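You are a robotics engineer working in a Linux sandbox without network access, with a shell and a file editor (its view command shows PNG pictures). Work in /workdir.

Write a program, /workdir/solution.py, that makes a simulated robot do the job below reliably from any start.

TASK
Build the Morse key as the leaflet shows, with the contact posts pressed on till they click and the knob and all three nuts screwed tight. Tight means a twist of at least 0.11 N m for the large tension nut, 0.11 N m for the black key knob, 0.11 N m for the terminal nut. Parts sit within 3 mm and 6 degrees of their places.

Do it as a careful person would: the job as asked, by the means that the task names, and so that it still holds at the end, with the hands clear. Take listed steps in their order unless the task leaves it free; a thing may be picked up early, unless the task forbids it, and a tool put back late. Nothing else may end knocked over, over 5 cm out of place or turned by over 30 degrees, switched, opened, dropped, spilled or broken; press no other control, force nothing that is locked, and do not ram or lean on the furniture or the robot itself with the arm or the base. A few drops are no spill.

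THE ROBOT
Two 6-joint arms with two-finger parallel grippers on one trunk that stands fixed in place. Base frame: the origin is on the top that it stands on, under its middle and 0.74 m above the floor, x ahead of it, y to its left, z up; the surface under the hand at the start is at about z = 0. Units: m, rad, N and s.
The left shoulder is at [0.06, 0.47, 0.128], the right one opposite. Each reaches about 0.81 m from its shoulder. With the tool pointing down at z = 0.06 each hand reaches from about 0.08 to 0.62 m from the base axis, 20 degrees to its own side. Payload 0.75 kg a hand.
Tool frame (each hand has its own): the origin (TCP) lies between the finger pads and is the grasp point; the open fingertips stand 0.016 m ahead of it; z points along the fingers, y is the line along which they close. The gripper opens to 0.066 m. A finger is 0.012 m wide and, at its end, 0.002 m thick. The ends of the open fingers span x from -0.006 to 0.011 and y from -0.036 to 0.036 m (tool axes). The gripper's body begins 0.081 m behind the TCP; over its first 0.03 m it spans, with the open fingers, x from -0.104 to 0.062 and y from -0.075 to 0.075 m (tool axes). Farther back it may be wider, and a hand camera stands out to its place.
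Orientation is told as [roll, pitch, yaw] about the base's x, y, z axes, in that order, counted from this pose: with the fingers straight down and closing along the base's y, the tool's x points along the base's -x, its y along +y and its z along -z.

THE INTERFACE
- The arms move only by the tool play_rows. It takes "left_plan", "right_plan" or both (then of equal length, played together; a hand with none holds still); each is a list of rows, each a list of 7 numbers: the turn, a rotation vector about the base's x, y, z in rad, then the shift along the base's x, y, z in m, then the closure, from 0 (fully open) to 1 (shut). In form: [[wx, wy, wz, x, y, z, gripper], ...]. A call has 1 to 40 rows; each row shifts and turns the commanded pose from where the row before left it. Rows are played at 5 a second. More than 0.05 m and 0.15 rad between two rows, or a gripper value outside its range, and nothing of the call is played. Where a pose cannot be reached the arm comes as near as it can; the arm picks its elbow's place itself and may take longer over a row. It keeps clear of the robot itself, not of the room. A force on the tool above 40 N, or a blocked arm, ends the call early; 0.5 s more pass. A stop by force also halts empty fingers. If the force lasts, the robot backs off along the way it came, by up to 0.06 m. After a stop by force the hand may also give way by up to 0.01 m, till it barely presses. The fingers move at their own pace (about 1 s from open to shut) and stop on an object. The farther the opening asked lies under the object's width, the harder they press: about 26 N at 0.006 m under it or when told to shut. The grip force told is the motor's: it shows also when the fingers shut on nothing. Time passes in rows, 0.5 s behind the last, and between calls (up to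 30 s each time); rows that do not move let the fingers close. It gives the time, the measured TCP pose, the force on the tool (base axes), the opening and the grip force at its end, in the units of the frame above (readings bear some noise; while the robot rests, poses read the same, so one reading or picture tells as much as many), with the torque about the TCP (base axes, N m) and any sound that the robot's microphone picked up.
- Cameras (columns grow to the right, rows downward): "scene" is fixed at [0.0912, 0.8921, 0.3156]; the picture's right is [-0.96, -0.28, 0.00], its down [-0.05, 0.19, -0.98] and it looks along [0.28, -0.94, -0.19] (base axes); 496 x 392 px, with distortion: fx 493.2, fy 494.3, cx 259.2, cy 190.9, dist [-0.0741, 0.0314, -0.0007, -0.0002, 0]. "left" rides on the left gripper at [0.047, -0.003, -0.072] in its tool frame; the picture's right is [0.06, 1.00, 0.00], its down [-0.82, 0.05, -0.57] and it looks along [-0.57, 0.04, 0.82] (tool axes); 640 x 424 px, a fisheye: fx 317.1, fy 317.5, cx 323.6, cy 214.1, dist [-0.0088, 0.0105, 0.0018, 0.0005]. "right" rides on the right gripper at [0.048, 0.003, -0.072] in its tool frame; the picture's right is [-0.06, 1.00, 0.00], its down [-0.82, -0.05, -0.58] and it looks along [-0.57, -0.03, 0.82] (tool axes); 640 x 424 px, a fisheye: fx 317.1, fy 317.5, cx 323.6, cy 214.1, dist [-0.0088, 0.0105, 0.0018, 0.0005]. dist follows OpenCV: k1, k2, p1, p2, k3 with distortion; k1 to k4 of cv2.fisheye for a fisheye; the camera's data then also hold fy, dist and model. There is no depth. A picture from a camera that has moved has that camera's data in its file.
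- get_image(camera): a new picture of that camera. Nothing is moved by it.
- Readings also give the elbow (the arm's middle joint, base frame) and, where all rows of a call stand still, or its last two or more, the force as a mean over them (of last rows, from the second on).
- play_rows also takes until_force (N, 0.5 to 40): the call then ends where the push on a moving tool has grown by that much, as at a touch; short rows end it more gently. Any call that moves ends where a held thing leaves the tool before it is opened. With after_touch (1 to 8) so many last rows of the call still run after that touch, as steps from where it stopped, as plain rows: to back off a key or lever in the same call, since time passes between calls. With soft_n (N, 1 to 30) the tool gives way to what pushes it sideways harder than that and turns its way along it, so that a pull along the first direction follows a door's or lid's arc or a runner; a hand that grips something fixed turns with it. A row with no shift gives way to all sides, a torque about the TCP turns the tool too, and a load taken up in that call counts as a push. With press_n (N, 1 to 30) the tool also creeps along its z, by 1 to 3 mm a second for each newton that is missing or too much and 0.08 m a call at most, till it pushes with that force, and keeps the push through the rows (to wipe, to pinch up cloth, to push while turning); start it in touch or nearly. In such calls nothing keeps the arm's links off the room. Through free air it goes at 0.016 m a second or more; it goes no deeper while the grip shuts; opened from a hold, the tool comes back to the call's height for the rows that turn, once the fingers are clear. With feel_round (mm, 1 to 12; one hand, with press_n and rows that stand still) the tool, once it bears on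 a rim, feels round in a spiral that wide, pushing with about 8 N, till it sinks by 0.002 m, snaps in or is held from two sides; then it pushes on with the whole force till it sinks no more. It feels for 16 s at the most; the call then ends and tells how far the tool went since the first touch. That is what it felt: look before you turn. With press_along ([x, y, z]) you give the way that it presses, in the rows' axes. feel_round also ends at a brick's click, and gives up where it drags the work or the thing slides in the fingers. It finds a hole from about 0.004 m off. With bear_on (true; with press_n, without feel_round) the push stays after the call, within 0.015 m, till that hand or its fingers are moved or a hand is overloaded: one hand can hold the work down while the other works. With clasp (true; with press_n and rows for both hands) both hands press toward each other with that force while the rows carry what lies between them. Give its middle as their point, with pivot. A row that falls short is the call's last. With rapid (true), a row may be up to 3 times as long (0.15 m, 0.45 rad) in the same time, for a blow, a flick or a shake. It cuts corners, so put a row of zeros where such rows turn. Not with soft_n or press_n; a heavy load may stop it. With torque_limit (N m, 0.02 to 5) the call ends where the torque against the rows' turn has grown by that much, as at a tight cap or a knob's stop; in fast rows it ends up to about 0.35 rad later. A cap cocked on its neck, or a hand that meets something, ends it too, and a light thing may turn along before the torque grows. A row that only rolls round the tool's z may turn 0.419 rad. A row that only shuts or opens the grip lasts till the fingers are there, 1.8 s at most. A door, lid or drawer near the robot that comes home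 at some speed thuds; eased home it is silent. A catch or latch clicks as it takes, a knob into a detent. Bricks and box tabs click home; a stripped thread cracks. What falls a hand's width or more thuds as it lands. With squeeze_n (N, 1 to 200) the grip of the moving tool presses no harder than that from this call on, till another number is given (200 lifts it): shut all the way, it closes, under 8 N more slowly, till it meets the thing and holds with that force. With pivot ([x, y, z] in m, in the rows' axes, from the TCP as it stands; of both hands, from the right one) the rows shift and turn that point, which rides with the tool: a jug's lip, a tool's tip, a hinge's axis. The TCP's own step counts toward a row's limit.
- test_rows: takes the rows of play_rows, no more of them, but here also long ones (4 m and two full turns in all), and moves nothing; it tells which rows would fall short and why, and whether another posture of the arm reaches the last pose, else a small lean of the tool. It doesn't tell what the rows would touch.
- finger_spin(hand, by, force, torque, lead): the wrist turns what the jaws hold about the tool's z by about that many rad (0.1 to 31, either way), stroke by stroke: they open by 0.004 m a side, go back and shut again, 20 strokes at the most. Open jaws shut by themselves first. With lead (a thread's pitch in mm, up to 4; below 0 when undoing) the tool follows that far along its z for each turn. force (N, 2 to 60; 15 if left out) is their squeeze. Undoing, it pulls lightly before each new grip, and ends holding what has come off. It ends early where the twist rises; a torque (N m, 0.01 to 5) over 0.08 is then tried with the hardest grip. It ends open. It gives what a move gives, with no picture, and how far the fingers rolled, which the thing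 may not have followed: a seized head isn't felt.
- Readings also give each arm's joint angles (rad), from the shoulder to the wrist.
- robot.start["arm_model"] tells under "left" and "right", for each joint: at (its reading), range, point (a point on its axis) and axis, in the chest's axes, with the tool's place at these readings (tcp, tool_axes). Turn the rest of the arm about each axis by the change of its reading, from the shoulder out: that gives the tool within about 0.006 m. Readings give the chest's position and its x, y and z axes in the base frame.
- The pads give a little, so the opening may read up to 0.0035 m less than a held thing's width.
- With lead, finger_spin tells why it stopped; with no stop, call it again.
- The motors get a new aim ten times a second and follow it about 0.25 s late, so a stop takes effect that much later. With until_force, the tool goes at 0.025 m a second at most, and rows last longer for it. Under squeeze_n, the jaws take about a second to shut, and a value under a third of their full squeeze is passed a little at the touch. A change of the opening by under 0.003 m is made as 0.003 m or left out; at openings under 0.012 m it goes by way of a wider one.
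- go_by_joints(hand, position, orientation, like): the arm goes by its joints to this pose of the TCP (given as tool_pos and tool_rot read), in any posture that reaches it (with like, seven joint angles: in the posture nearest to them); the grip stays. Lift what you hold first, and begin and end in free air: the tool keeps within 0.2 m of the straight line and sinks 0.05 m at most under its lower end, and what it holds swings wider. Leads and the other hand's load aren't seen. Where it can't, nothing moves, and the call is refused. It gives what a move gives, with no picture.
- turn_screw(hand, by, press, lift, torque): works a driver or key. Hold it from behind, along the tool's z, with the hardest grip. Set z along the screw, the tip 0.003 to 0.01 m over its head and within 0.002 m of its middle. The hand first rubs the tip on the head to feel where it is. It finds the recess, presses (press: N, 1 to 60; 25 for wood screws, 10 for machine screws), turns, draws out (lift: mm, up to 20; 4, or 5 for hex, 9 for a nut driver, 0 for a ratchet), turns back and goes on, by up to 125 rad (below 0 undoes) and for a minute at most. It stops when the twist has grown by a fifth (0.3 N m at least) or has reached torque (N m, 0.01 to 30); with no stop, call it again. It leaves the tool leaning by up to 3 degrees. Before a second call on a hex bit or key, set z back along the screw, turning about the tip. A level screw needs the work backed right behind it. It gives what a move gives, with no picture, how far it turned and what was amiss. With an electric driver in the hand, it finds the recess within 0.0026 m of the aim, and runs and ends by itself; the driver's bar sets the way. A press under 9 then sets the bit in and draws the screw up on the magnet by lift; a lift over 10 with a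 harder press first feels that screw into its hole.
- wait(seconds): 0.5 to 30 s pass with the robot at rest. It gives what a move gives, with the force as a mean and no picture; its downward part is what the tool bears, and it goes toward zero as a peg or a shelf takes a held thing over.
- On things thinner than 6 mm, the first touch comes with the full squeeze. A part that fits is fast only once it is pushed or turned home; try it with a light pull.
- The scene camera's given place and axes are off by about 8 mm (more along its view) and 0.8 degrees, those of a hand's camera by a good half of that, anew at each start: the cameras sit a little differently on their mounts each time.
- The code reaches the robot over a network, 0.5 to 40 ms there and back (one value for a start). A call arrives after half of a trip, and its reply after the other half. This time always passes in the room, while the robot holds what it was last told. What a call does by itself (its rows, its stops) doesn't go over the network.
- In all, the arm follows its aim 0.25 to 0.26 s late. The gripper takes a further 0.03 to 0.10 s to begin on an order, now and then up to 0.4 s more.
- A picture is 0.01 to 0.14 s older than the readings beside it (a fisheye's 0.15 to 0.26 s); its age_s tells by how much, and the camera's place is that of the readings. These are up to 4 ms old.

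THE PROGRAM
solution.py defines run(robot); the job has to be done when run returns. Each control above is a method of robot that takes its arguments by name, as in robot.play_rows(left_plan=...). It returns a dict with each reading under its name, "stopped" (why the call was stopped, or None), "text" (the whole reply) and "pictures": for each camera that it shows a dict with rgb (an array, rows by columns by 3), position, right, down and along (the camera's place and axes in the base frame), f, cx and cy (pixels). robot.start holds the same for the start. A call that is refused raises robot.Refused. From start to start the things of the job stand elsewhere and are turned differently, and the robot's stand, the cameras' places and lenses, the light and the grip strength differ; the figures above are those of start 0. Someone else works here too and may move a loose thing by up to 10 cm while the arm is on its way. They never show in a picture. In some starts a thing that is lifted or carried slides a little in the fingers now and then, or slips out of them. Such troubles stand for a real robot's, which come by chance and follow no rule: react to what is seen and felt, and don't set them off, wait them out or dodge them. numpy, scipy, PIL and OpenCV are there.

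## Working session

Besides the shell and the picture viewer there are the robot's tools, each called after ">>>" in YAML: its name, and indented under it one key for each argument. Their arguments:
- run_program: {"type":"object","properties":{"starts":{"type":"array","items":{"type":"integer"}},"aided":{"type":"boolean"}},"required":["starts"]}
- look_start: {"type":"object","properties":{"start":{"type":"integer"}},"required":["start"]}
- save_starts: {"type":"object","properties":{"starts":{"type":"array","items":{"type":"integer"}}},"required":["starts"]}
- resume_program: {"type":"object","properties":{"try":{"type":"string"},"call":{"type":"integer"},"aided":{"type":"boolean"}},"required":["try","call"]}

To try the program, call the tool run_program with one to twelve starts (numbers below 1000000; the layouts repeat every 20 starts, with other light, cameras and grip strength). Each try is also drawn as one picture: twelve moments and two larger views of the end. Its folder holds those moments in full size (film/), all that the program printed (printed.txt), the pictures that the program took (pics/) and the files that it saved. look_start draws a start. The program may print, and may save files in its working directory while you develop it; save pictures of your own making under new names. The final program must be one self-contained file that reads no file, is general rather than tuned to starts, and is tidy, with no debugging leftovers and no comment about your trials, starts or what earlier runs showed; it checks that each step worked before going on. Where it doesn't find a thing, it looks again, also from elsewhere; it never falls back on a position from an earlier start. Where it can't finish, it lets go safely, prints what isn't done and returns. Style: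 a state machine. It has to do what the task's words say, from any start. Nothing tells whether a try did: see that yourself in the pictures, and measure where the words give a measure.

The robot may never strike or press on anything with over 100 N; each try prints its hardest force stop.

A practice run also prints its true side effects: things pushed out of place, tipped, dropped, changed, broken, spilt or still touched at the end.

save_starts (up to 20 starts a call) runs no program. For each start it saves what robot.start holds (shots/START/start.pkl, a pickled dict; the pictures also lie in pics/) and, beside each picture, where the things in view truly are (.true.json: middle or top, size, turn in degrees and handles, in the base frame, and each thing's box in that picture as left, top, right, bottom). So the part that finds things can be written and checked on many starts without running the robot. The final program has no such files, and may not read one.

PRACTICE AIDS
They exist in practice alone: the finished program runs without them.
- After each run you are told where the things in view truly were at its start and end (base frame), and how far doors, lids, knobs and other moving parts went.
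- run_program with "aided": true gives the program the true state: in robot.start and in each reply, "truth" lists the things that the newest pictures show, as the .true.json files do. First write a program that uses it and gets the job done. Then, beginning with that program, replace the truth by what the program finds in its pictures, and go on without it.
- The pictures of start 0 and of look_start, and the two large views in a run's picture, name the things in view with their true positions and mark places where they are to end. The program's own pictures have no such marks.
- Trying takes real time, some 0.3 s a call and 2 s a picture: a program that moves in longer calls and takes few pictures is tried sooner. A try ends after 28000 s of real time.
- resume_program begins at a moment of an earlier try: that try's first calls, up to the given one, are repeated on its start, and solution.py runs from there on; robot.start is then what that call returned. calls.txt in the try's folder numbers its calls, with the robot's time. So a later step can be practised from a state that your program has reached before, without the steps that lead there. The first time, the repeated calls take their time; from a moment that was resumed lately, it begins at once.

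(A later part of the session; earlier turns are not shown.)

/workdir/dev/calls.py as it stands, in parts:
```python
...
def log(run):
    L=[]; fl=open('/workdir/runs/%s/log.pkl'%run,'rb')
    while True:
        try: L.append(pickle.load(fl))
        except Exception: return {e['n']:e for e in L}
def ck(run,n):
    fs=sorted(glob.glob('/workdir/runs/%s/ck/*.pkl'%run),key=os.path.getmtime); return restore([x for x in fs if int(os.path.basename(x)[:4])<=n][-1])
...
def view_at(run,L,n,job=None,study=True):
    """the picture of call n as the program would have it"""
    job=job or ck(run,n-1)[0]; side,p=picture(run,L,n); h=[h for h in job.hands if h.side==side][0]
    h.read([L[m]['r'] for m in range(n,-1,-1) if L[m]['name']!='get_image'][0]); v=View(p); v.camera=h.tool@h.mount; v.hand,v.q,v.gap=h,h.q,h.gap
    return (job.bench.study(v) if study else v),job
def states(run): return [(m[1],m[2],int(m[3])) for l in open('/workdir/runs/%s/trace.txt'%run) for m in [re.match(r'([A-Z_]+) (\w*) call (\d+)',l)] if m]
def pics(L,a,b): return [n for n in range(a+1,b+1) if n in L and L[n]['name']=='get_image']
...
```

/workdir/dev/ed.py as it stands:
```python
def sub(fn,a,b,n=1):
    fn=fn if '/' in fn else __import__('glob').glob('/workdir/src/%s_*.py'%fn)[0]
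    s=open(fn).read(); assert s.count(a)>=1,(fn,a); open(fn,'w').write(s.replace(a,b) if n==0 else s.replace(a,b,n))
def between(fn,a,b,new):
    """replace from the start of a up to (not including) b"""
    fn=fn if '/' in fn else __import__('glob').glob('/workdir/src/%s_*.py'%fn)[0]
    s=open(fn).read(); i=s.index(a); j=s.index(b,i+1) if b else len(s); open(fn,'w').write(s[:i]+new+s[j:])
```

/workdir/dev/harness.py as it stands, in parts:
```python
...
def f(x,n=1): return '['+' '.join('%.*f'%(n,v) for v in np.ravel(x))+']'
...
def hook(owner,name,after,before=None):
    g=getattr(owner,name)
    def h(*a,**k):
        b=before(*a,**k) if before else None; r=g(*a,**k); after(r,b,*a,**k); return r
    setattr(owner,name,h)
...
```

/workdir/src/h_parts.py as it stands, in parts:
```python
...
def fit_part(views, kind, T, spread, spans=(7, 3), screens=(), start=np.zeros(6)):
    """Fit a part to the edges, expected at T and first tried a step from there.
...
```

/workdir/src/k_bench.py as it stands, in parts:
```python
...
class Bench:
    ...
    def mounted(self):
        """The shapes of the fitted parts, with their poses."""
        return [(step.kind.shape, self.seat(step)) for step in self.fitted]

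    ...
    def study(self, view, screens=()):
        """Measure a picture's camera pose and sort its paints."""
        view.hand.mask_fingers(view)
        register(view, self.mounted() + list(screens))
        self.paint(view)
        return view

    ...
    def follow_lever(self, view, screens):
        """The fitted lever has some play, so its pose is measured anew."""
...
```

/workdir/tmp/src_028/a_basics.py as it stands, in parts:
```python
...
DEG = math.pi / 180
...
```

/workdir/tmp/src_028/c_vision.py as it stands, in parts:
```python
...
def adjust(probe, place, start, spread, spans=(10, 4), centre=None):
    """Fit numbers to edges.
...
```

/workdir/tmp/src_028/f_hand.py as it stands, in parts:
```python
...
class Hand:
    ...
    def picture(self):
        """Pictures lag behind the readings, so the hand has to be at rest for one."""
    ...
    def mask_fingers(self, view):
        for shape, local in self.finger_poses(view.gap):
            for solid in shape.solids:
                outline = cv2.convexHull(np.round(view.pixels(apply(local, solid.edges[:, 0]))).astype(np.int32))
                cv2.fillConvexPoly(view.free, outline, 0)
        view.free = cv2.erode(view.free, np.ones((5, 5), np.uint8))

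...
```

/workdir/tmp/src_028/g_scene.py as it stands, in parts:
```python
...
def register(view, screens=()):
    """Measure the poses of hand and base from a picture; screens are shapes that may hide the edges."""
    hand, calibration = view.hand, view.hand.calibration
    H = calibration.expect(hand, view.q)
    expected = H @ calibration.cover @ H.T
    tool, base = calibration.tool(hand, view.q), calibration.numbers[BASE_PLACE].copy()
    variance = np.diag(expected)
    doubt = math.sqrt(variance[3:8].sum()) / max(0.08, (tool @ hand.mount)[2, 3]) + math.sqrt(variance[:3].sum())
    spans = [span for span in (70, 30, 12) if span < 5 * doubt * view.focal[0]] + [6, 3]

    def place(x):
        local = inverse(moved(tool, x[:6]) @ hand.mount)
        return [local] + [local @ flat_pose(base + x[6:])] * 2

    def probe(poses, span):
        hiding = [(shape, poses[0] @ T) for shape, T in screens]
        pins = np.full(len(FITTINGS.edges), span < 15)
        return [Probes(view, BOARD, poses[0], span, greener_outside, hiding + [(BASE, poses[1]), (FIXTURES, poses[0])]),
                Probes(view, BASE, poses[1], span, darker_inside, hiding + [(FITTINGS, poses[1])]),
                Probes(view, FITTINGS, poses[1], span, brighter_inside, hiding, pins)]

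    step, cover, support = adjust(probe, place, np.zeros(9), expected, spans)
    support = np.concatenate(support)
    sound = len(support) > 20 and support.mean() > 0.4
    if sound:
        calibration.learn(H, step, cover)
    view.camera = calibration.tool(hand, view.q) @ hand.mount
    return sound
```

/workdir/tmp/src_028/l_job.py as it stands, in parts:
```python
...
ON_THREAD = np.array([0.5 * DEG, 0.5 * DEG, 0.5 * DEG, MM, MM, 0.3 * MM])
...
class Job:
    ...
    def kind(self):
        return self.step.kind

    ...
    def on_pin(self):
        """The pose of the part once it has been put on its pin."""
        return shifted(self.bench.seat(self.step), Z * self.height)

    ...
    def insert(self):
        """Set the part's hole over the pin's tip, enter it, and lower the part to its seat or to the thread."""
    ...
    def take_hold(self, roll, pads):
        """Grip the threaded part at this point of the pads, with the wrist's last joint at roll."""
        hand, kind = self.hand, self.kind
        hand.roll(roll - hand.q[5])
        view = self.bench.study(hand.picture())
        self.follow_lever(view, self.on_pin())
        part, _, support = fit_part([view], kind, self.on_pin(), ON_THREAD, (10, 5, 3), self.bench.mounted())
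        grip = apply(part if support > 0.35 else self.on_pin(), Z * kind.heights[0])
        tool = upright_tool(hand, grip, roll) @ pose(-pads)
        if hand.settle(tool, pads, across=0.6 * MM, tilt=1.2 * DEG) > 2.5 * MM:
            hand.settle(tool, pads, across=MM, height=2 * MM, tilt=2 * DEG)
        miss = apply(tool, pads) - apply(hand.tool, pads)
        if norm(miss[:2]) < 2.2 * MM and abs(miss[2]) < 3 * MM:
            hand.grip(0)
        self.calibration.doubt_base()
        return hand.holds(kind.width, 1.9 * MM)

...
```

```bash
cd /workdir; cat src/k_bench.py; cat dev/calls.py
```

```text
# --------------------------------------------------------------------------
# What is known about the things on the table
# --------------------------------------------------------------------------

LEAST_SCORE, SURE_SCORE = 0.3, 0.5
LEVER_PLAY = np.array([0.5 * DEG, 0.4 * DEG, 2 * DEG, 0.7 * MM, 0.7 * MM, 0.3 * MM])


class Spot:
    """Something loose on the table, with its best pose and score as each kind of part of its paint."""

    def __init__(self, paint):
        self.paint, self.centre, self.direction = paint, None, 0.0
        self.fits, self.kind, self.inspected = {}, None, False

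    @property
    def pose(self):
        return self.fits[self.kind][1]

    def judge(self, views, kinds, terrain, least):
        """Tells whether it may be one of these kinds."""
        fits = {kind: recognise(views, kind, self.centre, self.direction, terrain, self.fits.get(kind, ())[1:])
                for kind in kinds if kind.paint == self.paint}
        fits = {kind: fit for kind, fit in fits.items() if fit[0] > least}
        if fits:
            self.fits, self.kind = fits, max(fits, key=lambda kind: fits[kind][0])
        return bool(fits)

    def move_to(self, points):
        way = np.linalg.eigh(np.cov(points[:, :2].T))[1][:, 1]
        self.centre, self.direction = points.mean(0), math.atan2(way[1], way[0])

    def settle_as(self, kind):
        """Take the pose found for this kind as the spot's own."""
        T = self.fits[kind][1]
        way = T[:3, 2] if kind.round else T[:3, 0]
        self.kind, self.centre = kind, apply(T, kind.middle)
        if abs(way[2]) < 0.9:
            self.direction = math.atan2(way[1], way[0])

    @classmethod
    def of_part(cls, kind, T):
        spot = cls(kind.paint)
        spot.fits = {kind: (1.0, T)}
        spot.settle_as(kind)
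        return spot


class Bench:
    def __init__(self, calibration, hands):
        self.calibration, self.hands = calibration, hands
        self.leaflet, self.lever_play = flat_pose((BOARD_HALF[0] + 0.02, 0, 0)), np.eye(4)
        self.spots, self.fitted, self.clutter = [], [], []
        self.room, self.stray = None, None

    def surroundings(self):
        shoulders = [self.calibration.robot() @ pose(hand.arm.shoulder * (1, 1, 0)) for hand in self.hands]
        return [(LEAFLET, self.leaflet), (LABEL, np.eye(4))] + [(SHOULDER, T) for T in shoulders]

    def furnish(self):
        still = [(shape, np.eye(4)) for shape in [BOARD, FIXTURES] + self.clutter]
        self.room = Terrain(still + self.surroundings() + [(TRUNK, self.calibration.robot())])

    def seat(self, step):
        return self.calibration.base() @ (self.lever_play if step.with_lever else np.eye(4)) @ step.place

    def mounted(self):
        """The shapes of the fitted parts, with their poses."""
        return [(step.kind.shape, self.seat(step)) for step in self.fitted]

    def ground(self):
        return Terrain([(BASE, self.calibration.base())], self.room)

    def terrain(self, without=None):
        key = [(shape, self.calibration.base()) for shape in (BASE, FITTINGS)] + self.mounted()
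        return Terrain(key + [(spot.kind.shape, spot.pose) for spot in self.spots if spot is not without], self.room)

    def study(self, view, screens=()):
        """Measure a picture's camera pose and sort its paints."""
        view.hand.mask_fingers(view)
        register(view, self.mounted() + list(screens))
        self.paint(view)
        return view

    def paint(self, view):
        white = board_tone(view)
        view.hand.white = view.hand.white if white is None else white
        base = self.calibration.base()
        known = self.surroundings() + [(FITTINGS, base), (MARKINGS, base)] + self.mounted()
        sort_paints(view, view.hand.white, known, base)

    def follow_lever(self, view, screens):
        """The fitted lever has some play, so its pose is measured anew."""
        base, place = self.calibration.base(), LEVER_STEP.place
        kind = LEVER_WITH_PLATE if any(step.kind is PLATE for step in self.fitted) else LEVER
        screens = screens + [(step.kind.shape, self.seat(step)) for step in self.fitted if not step.with_lever]
        trials = [fit_part([view], kind, base @ place, LEVER_PLAY, (8, 5, 3), screens, np.r_[Z * yaw * DEG, 0, 0, 0])
                  for yaw in (0, -3, 3)]
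        found, _, support = max(trials, key=lambda trial: trial[2])
        if support > 0.35:
            self.lever_play = inverse(base) @ found @ inverse(place)

    def on_base(self, points):
        return (np.abs(apply(inverse(self.calibration.base()), points)[..., :2]) < BASE_HALF).all(-1)

    def blobs(self, views, ground):
        """The base's top is searched only while a part has gone astray."""
        return find_blobs(views, ground, lambda points: ~self.on_base(points) | (self.stray is not None))

    def review(self, spot, views, kinds, least):
        """Judge a spot again from close views; tells whether a part is still there."""
        ground = self.ground()
        near = [points for paint, points in self.blobs(views, ground) if paint == spot.paint and len(points) < 1600
                and np.linalg.norm((points - spot.centre)[:, :2], axis=1).min() < 0.012]
        if near:
            points = min(near, key=lambda points: norm((points.mean(0) - spot.centre)[:2]))
            if norm((points.mean(0) - spot.centre)[:2]) > 0.006 or spot.kind is LEVER:
                spot.move_to(points)
        spot.inspected = bool(near) and spot.judge(views, kinds, ground, least)
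        if spot.inspected:
            spot.settle_as(spot.kind)
            self.spots = [other for other in self.spots if other is spot or norm(other.centre - spot.centre) > 0.008]
        return spot.inspected

    def take_stock(self, views, kinds):
        """Find all loose parts of these kinds; large things of a part's paint are kept as clutter."""
        self.spots, self.clutter = [], []
        self.furnish()
        ground = self.ground()
        for paint, points in sorted(self.blobs(views, ground), key=lambda blob: -len(blob[1])):
            spot = Spot(paint)
            spot.move_to(points)
            likely = [self.stray] if self.on_base(spot.centre) else kinds
            if len(points) > 800:
                outline = cv2.convexHull(np.float32(points[:, :2] / MM))[:, 0]
                if paint != GREY:
                    self.clutter.append(Shape([Solid(np.insert(outline, 2, 0, 1), np.insert(outline, 2, 70, 1), 50)]))
            elif all(likely) and not self.on_lever(spot) and spot.judge(views, likely, ground, LEAST_SCORE):
                self.spots.append(spot)
        self.furnish()

    def add_fitted(self, step, T):
        if step.kind is LEVER:
            self.lever_play = inverse(self.calibration.base()) @ T @ inverse(step.place)
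        self.fitted.append(step)
        self.spots, self.stray = [spot for spot in self.spots if not self.on_base(spot.centre)], None

    def on_lever(self, spot):
        """Whether a spot is only the loose lever's axle or stud."""
        steel = grid(LEVER_AXLE, (-12, 12), 5).tolist() + [np.array([LEVER_STUD, 0, 15]) * MM]
        return any(np.linalg.norm((apply(s.pose, steel) - spot.centre)[:, :2], axis=1).min() < 0.009
                   for s in self.spots if s.kind is LEVER)

    def assign(self, kinds):
        """Share the spots out among the parts still wanted; returns the spots of each part or None."""
        scores = np.array([[spot.fits.get(kind, (LEAST_SCORE,))[0] for spot in self.spots] for kind in kinds])
        found = [None] * len(kinds)
        for k, i in zip(*linear_sum_assignment(scores, maximize=True)):
            if scores[k, i] > LEAST_SCORE:
                found[k] = self.spots[i]
                found[k].settle_as(kinds[k])
        return found
"""calls.py run a b side: per-call true tool pose (by the nearest checkpoint's calibration)."""
import sys; sys.path.insert(0,'/workdir/dev')
from harness import *
def log(run):
    L=[]; fl=open('/workdir/runs/%s/log.pkl'%run,'rb')
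    while True:
        try: L.append(pickle.load(fl))
        except Exception: return {e['n']:e for e in L}
def ck(run,n):
    fs=sorted(glob.glob('/workdir/runs/%s/ck/*.pkl'%run),key=os.path.getmtime); return restore([x for x in fs if int(os.path.basename(x)[:4])<=n][-1])
def picture(run,L,n):
    (side,p),=L[n]['r']['pictures'].items(); k=sum(1 for m in L if 0<m<n and L[m]['name']=='get_image')
    fs=sorted((x for x in glob.glob('/workdir/runs/%s/pics/*.png'%run) if not os.path.basename(x).startswith('000_')),key=lambda x:int(os.path.basename(x).split('_')[0]))
    assert side in fs[k]; return side,dict(p,rgb=cv2.imread(fs[k])[...,::-1].copy())
def view_at(run,L,n,job=None,study=True):
    """the picture of call n as the program would have it"""
    job=job or ck(run,n-1)[0]; side,p=picture(run,L,n); h=[h for h in job.hands if h.side==side][0]
    h.read([L[m]['r'] for m in range(n,-1,-1) if L[m]['name']!='get_image'][0]); v=View(p); v.camera=h.tool@h.mount; v.hand,v.q,v.gap=h,h.q,h.gap
    return (job.bench.study(v) if study else v),job
def states(run): return [(m[1],m[2],int(m[3])) for l in open('/workdir/runs/%s/trace.txt'%run) for m in [re.match(r'([A-Z_]+) (\w*) call (\d+)',l)] if m]
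def pics(L,a,b): return [n for n in range(a+1,b+1) if n in L and L[n]['name']=='get_image']
def grid_save(ims,cols,fn):
    ims=ims+[0*ims[0]]*(-len(ims)%cols); cv2.imwrite(fn,np.vstack([np.hstack(ims[i:i+cols]) for i in range(0,len(ims),cols)])[...,::-1])
def overlay(v,items,c,half,n=330,gain=True):
    im,proj=look_at(v,c,half,n); im=bright(im) if gain else im
    for sh,T in items:
        P=apply(T,sh.edges[sh.seen_from(apply(inverse(T),v.camera[:3,3])),0])
        for u in proj(P): cv2.circle(im,tuple(int(x) for x in np.round(u*8)),7,(255,0,255),-1,cv2.LINE_AA,3)
    return im
if __name__=='__main__':
    run,a,b=sys.argv[1],int(sys.argv[2]),int(sys.argv[3]); L=log(run); job,ex=ck(run,a)
    for n in range(a,b+1):
        e=L[n]; r=e['r']
        if e['name']=='get_image':
            print(n,'pic',' '.join('%s t%d y%d z%s'%(f((np.array(t['centre'])-ex['kit'])*1e3,0),t['tilt'],t['yaw'],t['foot_top_z']) for t in r.get('truth',[]) if t['name']==job.kind.name)); continue
        (k,rows),=e['kw'].items(); h=[h for h in job.hands if k.startswith(h.side)][0]; h.read(r); S=np.sum(rows,0)
        print(n,h.side[0],len(rows),'cmd',f(S[3:6]*1e3),'tip',f(apply(h.tool,(.0032,0,.016))*1e3),'F',r[h.side+'_ft_force'],'tw %.2f gap %.1f q5 %.2f'%(h.twist,h.gap*1e3,h.q[5]),' '.join(l for l in r['text'].split('\n') if l.startswith(('heard','stopped'))))
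```

```bash
cd /workdir; cat tmp/b4.py; echo ----; cat > tmp/b6.py <<'EOF'
import sys; sys.path.insert(0,'/workdir/dev')
from calls import *
got={}
hook(lib,'adjust',lambda r,b,probe,place,*a:got.update(r=r,probe=probe,place=place,a=a))
for run,n in [('027_start54',351),('027_start54',392),('027_start54',429),('027_start58',689),('027_start52',470),('027_start68',544)]:
    L=log(run); v,job=view_at(run,L,n,study=False); v.hand.mask_fingers(v); ok=register(v,job.bench.mounted()); g=dict(got)
    print(run,n,ok,g['a'][2],f(np.sqrt(np.diag(g['a'][1]))*np.r_[U,1e3,1e3,1/DEG]))
    for spans in (g['a'][2],[12,6,3],[6,3],[6,6,3],[12,12,6,3]):
        step,_,sup=lib.adjust(g['probe'],g['place'],np.zeros(9),g['a'][1],spans)
        print('   ',spans,f(step*np.r_[U,1e3,1e3,1/DEG]),[(len(s),round(float(s.mean()),2)) for s in sup if len(s)],round(float(np.concatenate(sup).mean()),2))
EOF
python tmp/b6.py
```

```text
import sys; sys.path.insert(0,'/workdir/dev')
from calls import *
import collections
C=collections.Counter(); ims=[]
for fn in sorted(glob.glob('runs/027_*/trace.txt')):
    run=fn.split('/')[1]; L=None; lines=open(fn).read().split('\n')
    for i,l in enumerate(lines):
        m=re.match(r'([A-Z_]+) (\w*) call (\d+)',l)
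        if m: st=m.groups()
        m=re.match(r'   #(\d+) reg False',l)
        if m:
            C[st[:2]]+=1
            if st[0] in('SCREW','TIGHTEN','INSERT','PRESS') or st[0]=='CARRY' and 'Rfit' in ''.join(lines[i-12:i]):
                L=L or log(run); n=int(m[1]); print(run,st,n,lines[i+1][:60]); im=picture(run,L,n)[1]['rgb']; im=cv2.resize(bright(im),None,fx=.6,fy=.6,interpolation=cv2.INTER_AREA); cv2.putText(im,'%s %d'%(run[-2:],n),(5,15),0,.5,(255,0,0),1); ims.append(im)
print(C); grid_save(ims[:12],4,'tmp/rev.png')
----
027_start54 351 False [30, 12, 6, 3] [0.1 0.1 0.3 0.6 2.4 0.2 2.5 2.9 1.5]
    [30, 12, 6, 3] [0.0 -0.0 0.1 0.1 0.8 0.1 4.0 -1.2 -1.4] [(57, 0.87), (233, 0.51), (173, 0.06)] 0.39
    [12, 6, 3] [-0.0 -0.0 0.1 0.2 0.7 0.1 -1.0 -1.2 -1.2] [(57, 0.87), (229, 0.5), (155, 0.26)] 0.47
    [6, 3] [0.0 -0.0 0.1 0.2 0.7 0.0 -0.9 -1.1 -1.2] [(58, 0.86), (229, 0.51), (161, 0.26)] 0.46
    [6, 6, 3] [-0.0 -0.0 0.1 0.2 0.7 0.0 -0.9 -1.2 -1.2] [(57, 0.87), (229, 0.51), (157, 0.26)] 0.46
    [12, 12, 6, 3] [-0.0 -0.0 0.1 0.2 0.7 0.1 -1.0 -1.2 -1.2] [(57, 0.87), (229, 0.51), (157, 0.26)] 0.47
027_start54 392 False [70, 30, 12, 6, 3] [0.1 0.1 0.5 1.1 4.1 0.3 5.0 5.2 3.0]
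    [70, 30, 12, 6, 3] [0.0 -0.0 0.0 0.1 0.1 0.3 3.9 -2.1 -1.6] [(57, 0.86), (226, 0.54), (196, 0.07)] 0.38
    [12, 6, 3] [-0.0 0.0 0.0 0.2 0.2 0.0 -1.2 -2.0 -1.5] [(57, 0.86), (231, 0.51), (152, 0.24)] 0.46
    [6, 3] [-0.0 0.0 0.0 0.2 0.2 -0.0 -1.1 -1.9 -1.4] [(57, 0.86), (237, 0.4), (158, 0.13)] 0.36
    [6, 6, 3] [-0.0 0.0 0.0 0.2 0.2 0.0 -1.2 -2.0 -1.6] [(57, 0.86), (231, 0.52), (149, 0.23)] 0.46
    [12, 12, 6, 3] [-0.1 0.0 0.0 0.2 0.2 0.0 -1.2 -2.0 -1.6] [(57, 0.86), (231, 0.51), (150, 0.24)] 0.46
027_start54 429 False [30, 12, 6, 3] [0.2 0.2 0.3 0.9 2.4 0.6 2.5 2.8 1.5]
    [30, 12, 6, 3] [-0.0 0.1 0.2 0.0 0.9 -0.2 -0.6 0.9 0.1] [(52, 0.72), (199, 0.36), (166, 0.28)] 0.38
    [12, 6, 3] [-0.0 0.1 0.2 0.0 0.9 -0.2 -0.6 0.9 0.1] [(52, 0.72), (196, 0.37), (166, 0.28)] 0.38
    [6, 3] [-0.0 0.1 0.2 0.0 0.9 -0.2 -0.6 0.9 0.1] [(52, 0.72), (197, 0.37), (166, 0.28)] 0.38
    [6, 6, 3] [-0.0 0.1 0.2 0.0 0.9 -0.2 -0.6 0.9 0.1] [(52, 0.72), (196, 0.37), (166, 0.28)] 0.38
    [12, 12, 6, 3] [-0.0 0.1 0.2 0.0 0.9 -0.2 -0.6 0.9 0.1] [(52, 0.72), (197, 0.37), (166, 0.28)] 0.38
027_start58 689 False [30, 12, 6, 3] [0.1 0.1 0.3 0.6 2.3 0.2 2.5 2.9 1.5]
    [30, 12, 6, 3] [0.0 -0.0 0.0 0.2 0.1 -0.4 2.2 0.1 -0.3] [(62, 0.79), (154, 0.41), (163, 0.08)] 0.33
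    [12, 6, 3] [0.0 0.0 0.0 0.2 0.1 -0.2 -0.0 -0.2 0.1] [(62, 0.83), (152, 0.57), (158, 0.32)] 0.51
    [6, 3] [0.0 0.0 0.0 0.2 0.1 -0.2 -0.0 -0.2 0.1] [(62, 0.83), (152, 0.57), (158, 0.31)] 0.5
    [6, 6, 3] [0.0 0.0 0.0 0.2 0.1 -0.2 -0.0 -0.2 0.1] [(62, 0.83), (152, 0.57), (158, 0.31)] 0.5
    [12, 12, 6, 3] [0.0 0.0 0.0 0.2 0.1 -0.2 -0.0 -0.2 0.1] [(62, 0.83), (152, 0.57), (158, 0.32)] 0.51
027_start52 470 False [30, 12, 6, 3] [0.1 0.1 0.3 0.6 2.6 0.3 2.5 3.0 1.5]
    [30, 12, 6, 3] [-0.0 0.0 -0.0 0.4 0.0 -0.0 -0.8 -1.4 1.5] [(30, 0.82), (133, 0.27), (125, 0.21)] 0.3
    [12, 6, 3] [0.0 0.0 -0.1 0.3 -0.6 0.2 0.1 -0.3 -0.0] [(30, 0.86), (131, 0.52), (121, 0.28)] 0.45
    [6, 3] [0.0 0.0 -0.1 0.3 -0.6 0.2 0.1 -0.3 -0.1] [(30, 0.85), (131, 0.52), (121, 0.28)] 0.45
    [6, 6, 3] [0.0 0.0 -0.1 0.3 -0.6 0.2 0.1 -0.3 -0.1] [(30, 0.86), (131, 0.52), (121, 0.28)] 0.45
    [12, 12, 6, 3] [0.0 0.0 -0.1 0.3 -0.6 0.2 0.1 -0.3 -0.0] [(30, 0.86), (131, 0.52), (121, 0.28)] 0.45
027_start68 544 False [30, 12, 6, 3] [0.2 0.2 0.4 0.9 2.2 0.6 2.5 2.7 1.5]
    [30, 12, 6, 3] [0.2 0.2 0.1 -0.5 0.8 0.3 3.4 0.8 -0.1] [(92, 0.82), (147, 0.41), (173, 0.03)] 0.34
    [12, 6, 3] [0.1 0.5 0.0 0.2 0.2 -0.7 -0.0 0.6 -0.1] [(91, 0.82), (137, 0.53), (168, 0.34)] 0.51
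    [6, 3] [0.1 0.5 0.0 0.2 0.2 -0.7 -0.0 0.6 -0.1] [(91, 0.82), (135, 0.53), (168, 0.34)] 0.51
    [6, 6, 3] [0.1 0.5 0.0 0.2 0.2 -0.7 -0.0 0.6 -0.1] [(91, 0.82), (135, 0.52), (168, 0.34)] 0.51
    [12, 12, 6, 3] [0.1 0.5 0.0 0.2 0.2 -0.7 -0.1 0.6 -0.1] [(91, 0.82), (134, 0.53), (168, 0.34)] 0.52
```

```bash
cd /workdir; cat dev/ed.py; cat > tmp/b7.py <<'EOF'
import sys; sys.path.insert(0,'/workdir/dev')
from calls import *
got={}
orig=lib.adjust
hook(lib,'adjust',lambda r,b,probe,place,*a:got.update(r=r,probe=probe,place=place,a=a))
rows=[]
for fn in sorted(glob.glob('runs/027_*/trace.txt'))[int(sys.argv[1])::2]:
    run=fn.split('/')[1]; L=log(run); S=states(run)
    for (st,_,a),(_,_,b) in zip(S,S[1:]):
        if st not in ('SCREW','TIGHTEN','PICK','INSERT','CARRY','CHECK','INSPECT'): continue
        ns=pics(L,a,b)[:1]
        for n in ns:
            v,job=view_at(run,L,n,job=ck(run,a)[0],study=False); v.hand.mask_fingers(v)
            scr=job.bench.mounted()+([(job.kind.shape,job.on_pin())] if st in('SCREW','TIGHTEN') else [])
            register(v,scr); g=dict(got)
            if len(g['a'][2])<4: continue
            s0=np.concatenate(g['r'][2]); 
            step,_,sup=orig(g['probe'],g['place'],np.zeros(9),g['a'][1],[12,6,3]); s1=np.concatenate(sup)
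            d=(step-g['r'][0])*np.r_[U,1e3,1e3,1/DEG]
            rows.append((s0.mean() if len(s0) else 0,s1.mean() if len(s1) else 0))
            if np.abs(d).max()>0.7: print(run,st,job.kind.name,n,g['a'][2],'%.2f(%d) %.2f(%d)'%(rows[-1][0],len(s0),rows[-1][1],len(s1)),f(d),flush=True)
R=np.array(rows); print(len(R),np.percentile(R[:,0],(0,1,5,25,50)),np.percentile(R.max(1),(0,1,5,25,50)))
EOF
(timeout 550 python tmp/b7.py 0 > tmp/b7_0.txt 2>&1 &) ; timeout 550 python tmp/b7.py 1 > tmp/b7_1.txt 2>&1; sleep 5; cat tmp/b7_0.txt tmp/b7_1.txt
```

```text
def sub(fn,a,b,n=1):
    fn=fn if '/' in fn else __import__('glob').glob('/workdir/src/%s_*.py'%fn)[0]
    s=open(fn).read(); assert s.count(a)>=1,(fn,a); open(fn,'w').write(s.replace(a,b) if n==0 else s.replace(a,b,n))
def between(fn,a,b,new):
    """replace from the start of a up to (not including) b"""
    fn=fn if '/' in fn else __import__('glob').glob('/workdir/src/%s_*.py'%fn)[0]
    s=open(fn).read(); i=s.index(a); j=s.index(b,i+1) if b else len(s); open(fn,'w').write(s[:i]+new+s[j:])
027_start52 SCREW terminal nut 470 [30, 12, 6, 3] 0.32(249) 0.50(243) [0.1 -0.0 -0.1 -0.2 -0.5 0.2 0.8 1.1 -1.5]
027_start54 SCREW terminal nut 351 [30, 12, 6, 3] 0.42(422) 0.51(394) [-0.0 0.0 0.0 0.1 -0.0 -0.1 -5.1 0.0 0.1]
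027_start54 SCREW terminal nut 363 [70, 30, 12, 6, 3] 0.42(425) 0.51(399) [-0.0 0.0 0.0 0.1 0.0 -0.1 -4.9 0.0 0.1]
027_start54 SCREW terminal nut 371 [70, 30, 12, 6, 3] 0.42(431) 0.51(393) [-0.1 0.0 0.0 0.1 0.0 -0.2 -5.2 0.1 0.1]
027_start54 SCREW terminal nut 392 [70, 30, 12, 6, 3] 0.41(442) 0.50(396) [-0.0 0.1 0.0 0.1 0.0 -0.2 -5.1 0.1 0.1]
027_start54 TIGHTEN terminal nut 442 [70, 30, 12, 6, 3] 0.34(352) 0.50(321) [0.0 0.1 0.2 0.6 1.2 -0.8 -3.4 -0.0 0.1]
027_start58 CHECK red collar 339 [30, 12, 6, 3] 0.28(606) 0.43(585) [0.1 -0.1 -0.1 -0.4 -2.3 0.4 -0.2 5.8 -0.0]
027_start58 SCREW terminal nut 441 [30, 12, 6, 3] 0.42(419) 0.54(391) [-0.0 0.0 -0.0 0.1 -0.0 -0.1 -4.6 -0.0 -0.1]
027_start58 SCREW terminal nut 763 [30, 12, 6, 3] 0.33(347) 0.50(336) [-0.2 0.4 0.0 0.7 0.2 -1.5 -4.2 0.5 -0.2]
027_start60 CARRY contact post 43 [30, 12, 6, 3] 0.27(602) 0.30(604) [0.2 0.2 -0.2 6.2 -0.3 0.4 0.0 0.0 0.0]
027_start60 CHECK terminal nut 427 [30, 12, 6, 3] 0.40(576) 0.46(575) [0.0 0.2 -0.0 0.5 -1.0 -0.4 -3.5 -1.0 -0.1]
027_start68 TIGHTEN terminal nut 544 [30, 12, 6, 3] 0.37(373) 0.55(356) [-0.1 0.2 -0.0 0.6 -0.5 -1.0 -3.4 -0.2 -0.0]
027_start68 PICK large tension nut 675 [30, 12, 6, 3] 0.53(195) 0.60(188) [-0.0 -0.5 0.0 1.8 -2.0 1.5 -0.0 0.1 -0.0]
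418 [0.27 0.31 0.42 0.56 0.63] [0.29 0.31 0.45 0.56 0.63]
027_start45 TIGHTEN terminal nut 621 [30, 12, 6, 3] 0.61(287) 0.37(218) [0.3 0.2 0.2 2.6 0.5 -2.4 1.0 3.2 0.3]
027_start45 INSPECT large tension nut 753 [30, 12, 6, 3] 0.40(324) 0.45(321) [-0.0 0.1 -0.0 0.1 1.5 0.5 0.1 -0.3 0.1]
027_start53 CARRY contact post 50 [30, 12, 6, 3] 0.33(378) 0.29(376) [-0.0 0.4 0.0 2.7 1.5 -0.9 0.0 -0.0 0.0]
027_start53 CARRY contact post 118 [30, 12, 6, 3] 0.68(134) 0.58(132) [0.1 -0.1 -0.1 0.2 -2.5 0.5 -0.0 -0.8 -0.0]
027_start57 INSPECT green collar 317 [30, 12, 6, 3] 0.55(583) 0.55(582) [-0.0 -0.0 0.0 -0.2 2.0 0.0 0.0 1.7 0.0]
027_start59 INSPECT contact post 103 [30, 12, 6, 3] 0.45(410) 0.44(410) [0.2 0.1 0.1 -1.6 0.6 1.0 0.1 0.7 0.1]
027_start70 INSPECT terminal nut 336 [30, 12, 6, 3] 0.48(592) 0.50(594) [0.0 -0.0 0.0 -0.1 -0.9 0.0 -0.0 1.1 -0.1]
404 [0.28 0.36 0.46 0.57 0.64] [0.28 0.36 0.46 0.57 0.64]
```

```bash
cd /workdir; cat > tmp/e1.py <<'EOF'
import sys; sys.path.insert(0,'/workdir/dev')
from ed import *
between('g',"    step, cover, support = adjust(probe, place, np.zeros(9), expected, spans)","    if sound:",'''    def attempt(spans):
        step, cover, support = adjust(probe, place, np.zeros(9), expected, spans)
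        support = np.concatenate(support)
        return support.mean() if len(support) > 20 else 0.0, step, cover

    # A wide search can be drawn into the base's shadow, so a narrow one is tried as well.
    trials = [attempt(spans)] + ([attempt(spans[-3:])] if len(spans) > 3 else [])
    support, step, cover = max(trials, key=lambda trial: trial[0])
    sound = support > 0.4
''')
sub('l',"""        view = self.bench.study(hand.picture())
        self.follow_lever(view, self.on_pin())
        part, _, support = fit_part([view], kind, self.on_pin(), ON_THREAD""","""        view = self.bench.study(hand.picture(), [(kind.shape, self.on_pin())])
        self.follow_lever(view, self.on_pin())
        part, _, support = fit_part([view], kind, self.on_pin(), ON_THREAD""")
EOF
python tmp/e1.py; sed -n 33,70p src/g_scene.py; python dev/build.py; python dev/names.py; cat dev/replay.py; cat src/h_parts.py
```

```text
    return best[1]


def register(view, screens=()):
    """Measure the poses of hand and base from a picture; screens are shapes that may hide the edges."""
    hand, calibration = view.hand, view.hand.calibration
    H = calibration.expect(hand, view.q)
    expected = H @ calibration.cover @ H.T
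    tool, base = calibration.tool(hand, view.q), calibration.numbers[BASE_PLACE].copy()
    variance = np.diag(expected)
    doubt = math.sqrt(variance[3:8].sum()) / max(0.08, (tool @ hand.mount)[2, 3]) + math.sqrt(variance[:3].sum())
    spans = [span for span in (70, 30, 12) if span < 5 * doubt * view.focal[0]] + [6, 3]

    def place(x):
        local = inverse(moved(tool, x[:6]) @ hand.mount)
        return [local] + [local @ flat_pose(base + x[6:])] * 2

    def probe(poses, span):
        hiding = [(shape, poses[0] @ T) for shape, T in screens]
        pins = np.full(len(FITTINGS.edges), span < 15)
        return [Probes(view, BOARD, poses[0], span, greener_outside, hiding + [(BASE, poses[1]), (FIXTURES, poses[0])]),
                Probes(view, BASE, poses[1], span, darker_inside, hiding + [(FITTINGS, poses[1])]),
                Probes(view, FITTINGS, poses[1], span, brighter_inside, hiding, pins)]

    def attempt(spans):
        step, cover, support = adjust(probe, place, np.zeros(9), expected, spans)
        support = np.concatenate(support)
        return support.mean() if len(support) > 20 else 0.0, step, cover

    # A wide search can be drawn into the base's shadow, so a narrow one is tried as well.
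    trials = [attempt(spans)] + ([attempt(spans[-3:])] if len(spans) > 3 else [])
    support, step, cover = max(trials, key=lambda trial: trial[0])
    sound = support > 0.4
    if sound:
        calibration.learn(H, step, cover)
    view.camera = calibration.tool(hand, view.q) @ hand.mount
    return sound
unused run
never set SIZE
never set CORNER
"""replay.py run...: LOCATE+SURVEY from a log's pictures, then the plans for all steps."""
import sys; sys.path.insert(0,'/workdir/dev')
from calls import *
class Replay:
    class Refused(Exception): pass
    def __init__(s,run,first=0):
        s.run,s.L=run,log(run); s.P=pics(s.L,first,99999); s.start=dict(s.L[0]['r']); s.truth=[]
        s.start['pictures']={c:dict(p,rgb=np.zeros((424,640,3),np.uint8)) for c,p in s.start['pictures'].items()}
    def play_rows(s,**kw): return dict([s.L[m]['r'] for m in range(s.P[0],-1,-1) if s.L[m]['name']!='get_image'][0],stopped=None)
    def get_image(s,camera):
        n=s.P.pop(0); side,p=picture(s.run,s.L,n); assert side==camera; s.truth+=s.L[n]['r'].get('truth',[]); return dict(pictures={side:p},text='')
def surveyed(run):
    R=Replay(run); job=Job(R)
    while job.state is not State.CHOOSE: job.advance()
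    kit=[np.array([*t['centre'][:2],0]) for t in R.truth if 'board' in t['name']][0]
    return job,[dict(t,centre=np.array(t['centre'])-kit) for t in R.truth if t['name'] in [k.name for k in KINDS]]
def plans(job,TR,show=5):
    b=job.bench; found=b.assign([s.kind for s in STEPS]); n=0
    for s in b.spots:
        if s not in found: print('   extra',short(s.kind),'%.2f'%s.fits[s.kind][0],f(s.centre*1e3,0))
    for step,spot in zip(STEPS,found):
        k=step.kind
        if spot is None: print('   MISSING',k.name); b.fitted.append(step); continue
        near=min(TR,key=lambda t:norm((t['centre']-spot.centre)[:2])); e=(apply(spot.pose,Z*k.height/2)-near['centre'])*1e3; tl=angle_between(spot.pose[:3,2],Z)/DEG; tt=near['tilt']
        if k.two_way: tl,tt=min(tl,180-tl),min(tt,180-tt)
        note='' if k.name==near['name'] and norm(e)<3.5 and abs(tl-tt)<9 else ' BAD %s %s tilt %d/%d'%(near['name'],e.round(1),tl,tt)
        pl=Planner(job.hands,b.terrain(spot),k,b.seat(step),step.rise); T=spot.pose; txt=[]; worst=0
        for _ in range(5):
            m=pl.plan(T,np.zeros); txt.append(describe(m)); n+=1
            if m.hand is None or m.purpose==FIT: break
            T=m.goal.copy(); T[2,3]-=(apply(T,k.shape.corners)[:,2].min()-.01)
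        if note or len(txt)>2 or m.cost>show or (k is not POST and len(txt)>1 and float(txt[0].split()[1].split('(')[0])>20): print('   %-6s'%short(k),f(spot.centre[:2]*1e3,0),'t%d'%tl,' '.join(txt),note)
        b.spots.remove(spot); b.fitted.append(step)
    print('   passes',n)
if __name__=='__main__':
    for run in sys.argv[1:]:
        job,TR=surveyed(run); print(run,len(job.bench.spots),'spots',len(job.bench.clutter),'robot',f(job.calibration.numbers[:2]*1e3,0)); plans(job,TR,9)
# --------------------------------------------------------------------------
# Finding the loose parts
# --------------------------------------------------------------------------

# A tint is (log red/green, log blue/green), counted from the board's. Each colour spans a line between two tints.
PAINT_TINTS = [((-0.05, 0.095), (-0.08, 0.2)), ((0.0, -0.33), (0.2, -0.78)), ((0.55, 0.06), (1.1, 0.15)),
               ((-0.5, -0.17), (-0.95, -0.42)), ((0.29, -0.03), (0.36, -0.05))]
GROUND_TINTS = [((0, 0), (-0.27, 0.05)), ((0, 0), (0.18, -0.18)), ((-0.14, 0.135), (-0.17, 0.135))]
TINT_STEP = 0.01


def paint_table():
    """For each tint, how surely it is each paint (0 to 255)."""
    tints = (np.indices((256, 256)).transpose(1, 2, 0) - 128) * TINT_STEP
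    distances = []
    for a, b in np.array(PAINT_TINTS + GROUND_TINTS):
        share = np.clip((tints - a) @ (b - a) / ((b - a) @ (b - a)), 0, 1)
        distances.append(np.linalg.norm(tints - a - share[..., None] * (b - a), axis=-1))
    own = distances[:len(PAINT_TINTS)]
    others = [np.min(distances[:k] + distances[k + 1:], 0) for k in range(len(own))]
    return np.stack([255 * np.clip(0.5 + (b - a) / (b + a), 0, 1) for a, b in zip(own, others)], -1).astype(np.uint8)


PAINT_TABLE = paint_table()


def tones(rgb):
    """The tint and the log of the brightness."""
    logs = np.log(rgb + np.float32(6))
    return np.stack([logs[..., 0] - logs[..., 1], logs[..., 2] - logs[..., 1], logs.mean(-1)], -1)


def board_tone(view):
    x, y = np.meshgrid(np.linspace(-0.13, 0.13, 40), np.linspace(-0.28, 0.28, 80))
    pixels = view.project(np.stack([x, y, np.full(x.shape, BOARD_TOP)], -1)[(np.abs(x) > 0.1) | (np.abs(y) > 0.075)])
    pixels = pixels[view.shows(pixels)]
    return np.median(tones(view.sample(view.rgb, pixels)), 0) if len(pixels) > 60 else None


def covered(view, things, margin):
    """The pixels that these shapes cover, and so many more all round."""
    image = np.zeros_like(view.free)
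    for shape, T in things:
        for solid in shape.solids:
            points = apply(inverse(view.camera) @ T, np.vstack([solid.edges[:, 0], solid.corners]))
            pixels = view.pixels(points[points[:, 2] > 0.2 * np.linalg.norm(points, axis=1)])
            if len(pixels) > 2:
                cv2.fillConvexPoly(image, cv2.convexHull(np.round(pixels).astype(np.int32)), 1)
    return cv2.dilate(image, np.ones((2 * margin + 1,) * 2, np.uint8)) > 0


def sort_paints(view, white, known, base):
    """Give a view its paints, and the pixels that known things leave clear (on the black base, the bright ones)."""
    tone = tones(cv2.GaussianBlur(view.rgb.astype(np.float32), (0, 0), 0.8)) - white
    index = np.clip(np.round(tone[..., :2] / TINT_STEP) + 128, 0, 255).astype(int)
    view.white, view.paints = white, PAINT_TABLE[index[..., 0], index[..., 1]].transpose(2, 0, 1).copy()
    clear = (view.free > 0) & ~covered(view, known, 3)
    face = clear & covered(view, [(BASE_FACE, base)], 0)
    bright = tone[..., 2] > np.median(tone[face, 2]) + 0.35 if face.any() else face
    view.clear = np.uint8(clear & (~covered(view, [(BASE, base)], 2) | face & bright))


def find_leaflet(views):
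    place = lambda x: [inverse(view.camera) @ flat_pose(x) for view in views]
    probe = lambda poses, span: [Probes(view, LEAFLET, local, span, greener_outside)
                                 for view, local in zip(views, poses)]
    found = adjust(probe, place, (BOARD_HALF[0] + 0.035, 0, 0), np.array([0.015, 0.05, 2 * DEG]), (70, 30, 10, 4))[0]
    return flat_pose(found - X * 1.5 * MM)


def find_blobs(views, terrain, searched):
    """The patches of each paint at the places that are to be searched, as points two millimetres apart."""
    x, y = np.meshgrid(np.arange(-0.27, 0.24, 2 * MM), np.arange(-0.45, 0.45, 2 * MM), indexing="ij")
    points = np.stack([x, y, 0 * x], -1)
    points[..., 2] = np.minimum(terrain.under(points), BASE_TOP) + 7 * MM
    votes, total = np.zeros((len(PAINT_TINTS),) + x.shape), np.full(x.shape, 0.33 ** -4)
    for view in views:
        pixels = view.project(points)
        weight = view.sample(view.clear, pixels) / np.square(np.square(points - view.camera[:3, 3]).sum(-1))
        votes += [weight * view.sample(paint, pixels) / 255 for paint in view.paints]
        total += weight
    for paint, share in enumerate(votes / total * searched(points)):
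        labels, _ = ndimage.label(ndimage.gaussian_filter(share, 0.7) > 0.36)
        for label in np.flatnonzero(np.bincount(labels.ravel())[1:] >= 8) + 1:
            yield paint, points[labels == label]


def nearest_views(views, centre, reach):
    """The two to four views that show a spot best."""
    around = centre + reach * np.array([0 * X, X, -X, Y, -Y])
    shown = [np.mean(2 * v.sample(v.clear, v.project(around)) + v.shows(v.project(around))) for v in views]
    worth = [share ** 2 / norm(centre - view.camera[:3, 3]) for share, view in zip(shown, views)]
    ranked = zip(np.argsort(worth)[::-1], (0, 0.02, 0.62, 0.62))
    return [views[k] for k, least in ranked if worth[k] >= least * max(worth)]


def hollowness(view, T):
    """How much darker than its rim the end of a post shows in the middle, if that end faces the camera."""
    if unit(T[:3, 3] - view.camera[:3, 3]) @ T[:3, 2] < 0.3:
        return 0.0
    rings = np.array([apply(T, circle(radius * MM, 0 * Z, count=16)) for radius in (0.8, 1.8, 2.6, 5.2)])
    light = tones(view.sample(view.rgb, view.project(rings)))[..., 2]
    return np.percentile(light[-1], 30) - np.sort(light[:-1], None)[:10].mean()


def end_bonus(views, kind, T):
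    """A post's bore and a nut's neck add little to the outlines, so a pose that shows them wins a near tie."""
    if kind is POST:
        return 0.2 * np.clip(max(hollowness(view, T) for view in views), 0, 1)
    return 0.16 * (kind in (NUT, TENSION_NUT) and T[2, 2] < -0.99)


WALL, TOP, HOLE = 1, 2, 3
OVEREXPOSED = 250


class Patch:
    """A part's paint round a spot as several views show it, laid flat on a level."""

    def __init__(self, views, kind, centre):
        half = 0.016 + 1.15 * max(kind.radius, kind.height)
        self.views, self.centre, self.cell = views, centre, max(0.6 * MM, half / 85)
        self.middle, self.most = round(half / self.cell), round(0.009 / self.cell)
        offsets = (np.indices((2 * self.middle + 1,) * 2)[::-1].transpose(1, 2, 0) - self.middle) * self.cell
        pixels = [view.project(centre + np.dstack([offsets, 0 * offsets[..., 0]])) for view in views]
        self.clear = np.array([view.sample(view.clear, p) for view, p in zip(views, pixels)], np.float32)
        self.paint = self.clear * np.float32([view.sample(view.paints[kind.paint], p) / 255
                                              for view, p in zip(views, pixels)])
        colours = np.array([view.sample(view.rgb, p) for view, p in zip(views, pixels)])
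        self.tones = np.array([tones(colour) - view.white for view, colour in zip(views, colours)])
        self.clear = np.where(colours[..., 1] > OVEREXPOSED, self.paint, self.clear)

    def draw(self, shape, poses):
        """For each view, what shows where: holes, faces that mirror the sky, and walls that may mirror the ground."""
        images = np.zeros(self.paint.shape, np.uint8)
        for view, T, image in zip(self.views, poses, images):
            eye, own_eye = view.camera[:3, 3], apply(inverse(T), view.camera[:3, 3])

            def fill(points, value):
                rays = apply(T, points) - eye
                cast = eye + rays * (self.centre[2] - eye[2]) / rays[:, 2:]
                cast = (cast - self.centre)[:, :2] / self.cell + self.middle
                cv2.fillConvexPoly(image, cv2.convexHull(np.round(cast * 8).astype(np.int32)), value, cv2.LINE_4, 3)

            for solid in sorted(shape.solids, key=lambda s: -norm(s.corners.mean(0) - own_eye)):
                fill(solid.corners, WALL)
                sight = unit(own_eye - solid.spots)
                facing = (sight * solid.normals).sum(1, keepdims=True)
                skyward = np.flatnonzero((facing[:, 0] > 0) & ((2 * facing * solid.normals - sight) @ T[2, :3] > 0.1))
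                if len(skyward):
                    fill(np.vstack([solid.faces[k] for k in skyward]), TOP)
            for mouth in shape.rims:
                if unit(own_eye - mouth[0, 0]) @ mouth[0, 2] > 0.35:
                    fill(mouth[:, 0], HOLE)
        return images

    def best_shift(self, shape, T):
        """How much paint and little else a shape can cover when shifted, and its pose then."""
        most = self.most
        images = self.draw(shape, [T] * len(self.views))[:, most:-most, most:-most]
        weights = np.float32([[0, 0], [1, 0.25], [1, 1], [1, 0]])
        gain = sum(cv2.matchTemplate(np.dstack([paint, paint - clear]), weights[image], cv2.TM_CCORR)
                   for paint, clear, image in zip(self.paint, self.clear, images))
        row, column = np.unravel_index(gain.argmax(), gain.shape)
        return gain.max(), shifted(T, np.array([column - most, row - most, 0]) * self.cell)

    def widened(self, masks, by):
        wide = 2 * round(by / self.cell) + 1
        return ndimage.maximum_filter(masks, (1, wide, wide))

    def agreement(self, kind, poses):
        """How well a part's outlines, holes and tone agree with the pictures (about 1 at best)."""
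        images = self.draw(kind.shape, poses)
        inside, holes = images > 0, (images == HOLE) & (self.clear > 0)
        lacking = ((self.clear - self.paint) * np.array([0, 0.25, 0.35 if kind is SPRING else 1, 0])[images]).sum()
        score = (self.paint * inside).sum() / ((self.paint * self.widened(inside, 5 * MM)).sum() + lacking + 30)
        mouths = self.widened(holes, 2 * MM) & inside & ~holes & (self.clear > 0)
        for light, hole, mouth in zip(self.tones[..., 2], holes, mouths):
            if min(hole.sum(), mouth.sum()) > 3:
                darker = np.median(light[mouth]) - np.percentile(light[hole], 35)
                score += np.clip(darker - 0.2, -0.3, 0.3) * 0.5 / len(images)
        tops = (images == TOP) & (self.paint > 0.5)
        if kind.tone and tops.any():
            off_tone = (np.median(self.tones[tops], 0)[1:] - kind.tone) / (0.03, 0.3)
            score -= 0.02 * np.minimum(np.square(off_tone), 9).sum()
        return score


def resting_poses(kind, centre, direction, levels):
    """The ways in which a part may lie about here, each with whether it then rests on one level alone."""
    if kind is LEVER:
        turns = [(about(2, direction + end + d * DEG) @ about(0, roll * DEG), roll == 0)
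                 for end in (0, math.pi) for d in (-4, 0, 4) for roll in (0, -30, 30)]
    else:
        tilts = {tilt: 16 if kind.round else 24 for tilt in kind.rests}
        if len(levels) > 1:
            tilts.update({tilt: 12 for tilt in (25, 55, 125, 155) if tilt < max(kind.rests)})
        turns = [(about(2, math.tau * k / count) @ about(1, tilt * DEG), tilt in kind.rests)
                 for tilt, count in tilts.items() for k in range(1 if kind.round and tilt % 180 == 0 else count)]
    underside = kind.shape.solids[0].corners if kind is LEVER else kind.shape.corners
    for (R, flat), level in itertools.product(turns, levels):
        yield pose(np.r_[(centre - R @ kind.middle)[:2], level - (underside @ R[2]).min()], R), flat


def fit_part(views, kind, T, spread, spans=(7, 3), screens=(), start=np.zeros(6)):
    """Fit a part to the edges, expected at T and first tried a step from there.

    Each view may be a little off, most in depth.
    Returns the part's pose, its pose for each view, and the edges' support.
    """
    centred, back = T @ pose(kind.middle), pose(-kind.middle)
    eyes = inverse(np.array([view.camera for view in views]))
    sights = [centred[:3, 3] - view.camera[:3, 3] for view in views]
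    frames = np.array([norm(sight) * turn_onto(Z, unit(sight)) for sight in sights])
    sideways = 0.004 if len(views) > 1 else 1e-5
    each = lambda x: shifted(moved(centred, x[:6]) @ back, (frames @ x[6:].reshape(-1, 3, 1))[..., 0])
    hiding = [[(shape, eye @ place) for shape, place in screens] for eye in eyes]
    probe = lambda poses, span: [Probes(view, kind.shape, local, span, screens=own)
                                 for view, local, own in zip(views, poses, hiding)]
    spread = np.r_[spread, [sideways, sideways, 0.012] * len(views)]
    first = np.r_[start, np.zeros(3 * len(views))]
    step, _, support = adjust(probe, lambda x: eyes @ each(x), first, spread, spans, 0 * first)
    support = np.concatenate(support)
    return moved(centred, step[:6]) @ back, each(step), support.sum() / (len(support) + 3)


LEVELS = (0.0, BOARD_TOP, 0.018, BASE_TOP)
FLAT = np.array([0.2 * DEG, 0.2 * DEG, 8 * DEG, 2.5 * MM, 2.5 * MM, 0.15 * MM])
LEANING = np.r_[[8 * DEG] * 3, [2.5 * MM] * 3]
NEARLY = np.array([0.3 * DEG, 0.3 * DEG, 4 * DEG, 2.5 * MM, 2.5 * MM, 0.3 * MM])
Fit = collections.namedtuple("Fit", "rank score pose flat")


def recognise(views, kind, centre, direction, terrain, earlier):
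    """The best pose of a part of this kind at a spot, with its score; poses found earlier are tried too."""
    reach = max(kind.radius, kind.height / 2) + 0.006
    if kind is LEVER:
        heights = terrain.under(centre + np.outer(np.linspace(-reach, reach, 40), heading(direction)))
        heights = heights[heights >= heights[17:23].min()]
    else:
        heights = terrain.under(centre + np.vstack([circle(share * reach, np.zeros(3)) for share in (0.3, 0.6, 1)]))
    levels = [level for level in LEVELS if np.abs(heights - level).min() < 0.6 * MM] or [BOARD_TOP]
    patch = Patch(nearest_views(views, centre, 0.7 * kind.radius), kind, centre)
    trials = []
    for T, flat in resting_poses(kind, centre, direction, levels):
        gain, T = patch.best_shift(kind.shape, T)
        trials.append((gain - 2 * abs(gain) * terrain.unrest(kind, T) - 0.1 * abs(gain) * (not flat), T, flat))
    trials.sort(key=lambda trial: -trial[0])

    def fits_from(T, flat):
        for spread, penalty in [(FLAT, 0)] * flat + [(LEANING, 0.07)] * (len(levels) > 1 or not flat):
            found, poses, support = fit_part(patch.views, kind, T, spread, (12, 6, 3) if kind is LEVER else (8, 5, 3))
            score = patch.agreement(kind, poses) + 0.5 * (support - 0.6) - penalty - terrain.unrest(kind, found)
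            yield Fit(score + 0.3 * support + end_bonus(patch.views, kind, found), score, found, spread is FLAT)

    fits, tried = [Fit(-1.0, -1.0, trials[0][1], False)], []
    for T in earlier:
        fits += fits_from(T, min(abs(angle_between(T[:3, 2], Z) / DEG - tilt) for tilt in kind.rests) < 2)
    for gain, T, flat in trials:
        likely = len(tried) < 13 and gain >= 0.55 * trials[0][0] and not any(alike(kind, T, other) for other in tried)
        if likely:
            tried.append(T)
        # Glare can hide the paint of a level top, so a round part is always tried standing.
        if likely or (kind.round and abs(T[2, 2]) > 0.999):
            fits += fits_from(T, flat)
    for fit in sorted(fits, key=lambda fit: -fit.rank)[:3]:
        for T in [fit.pose] + [fit.pose @ kind.end_for_end] * (kind is POST):
            fits += fits_from(T, fit.flat)
    best = max(fits, key=lambda fit: fit.rank)
    return best.score, best.pose


def confirm(view, kind, T):
    """The score and pose of a part that is expected close to pose T."""
    patch = Patch([view], kind, apply(T, kind.middle))
    options = []
    for start in (T, patch.best_shift(kind.shape, T)[1]):
        found, poses, support = fit_part([view], kind, start, NEARLY, (12, 6, 3))
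        options.append((patch.agreement(kind, poses) + 0.5 * (support - 0.6), found))
    score, found = max(options, key=lambda option: option[0])
    if kind is POST:
        other_way = fit_part([view], kind, found @ kind.end_for_end, NEARLY, (12, 6, 3))[0]
        score *= hollowness(view, other_way) < 0.55
    return score, found


def alike(kind, A, B):
    cosine = A[:3, 2] @ B[:3, 2]
    same_way = max(cosine, -cosine * kind.two_way) > 0.95 and (kind.round or A[:3, 0] @ B[:3, 0] > 0.88)
    return same_way and abs(apply(A, kind.middle)[2] - apply(B, kind.middle)[2]) < 0.005
```

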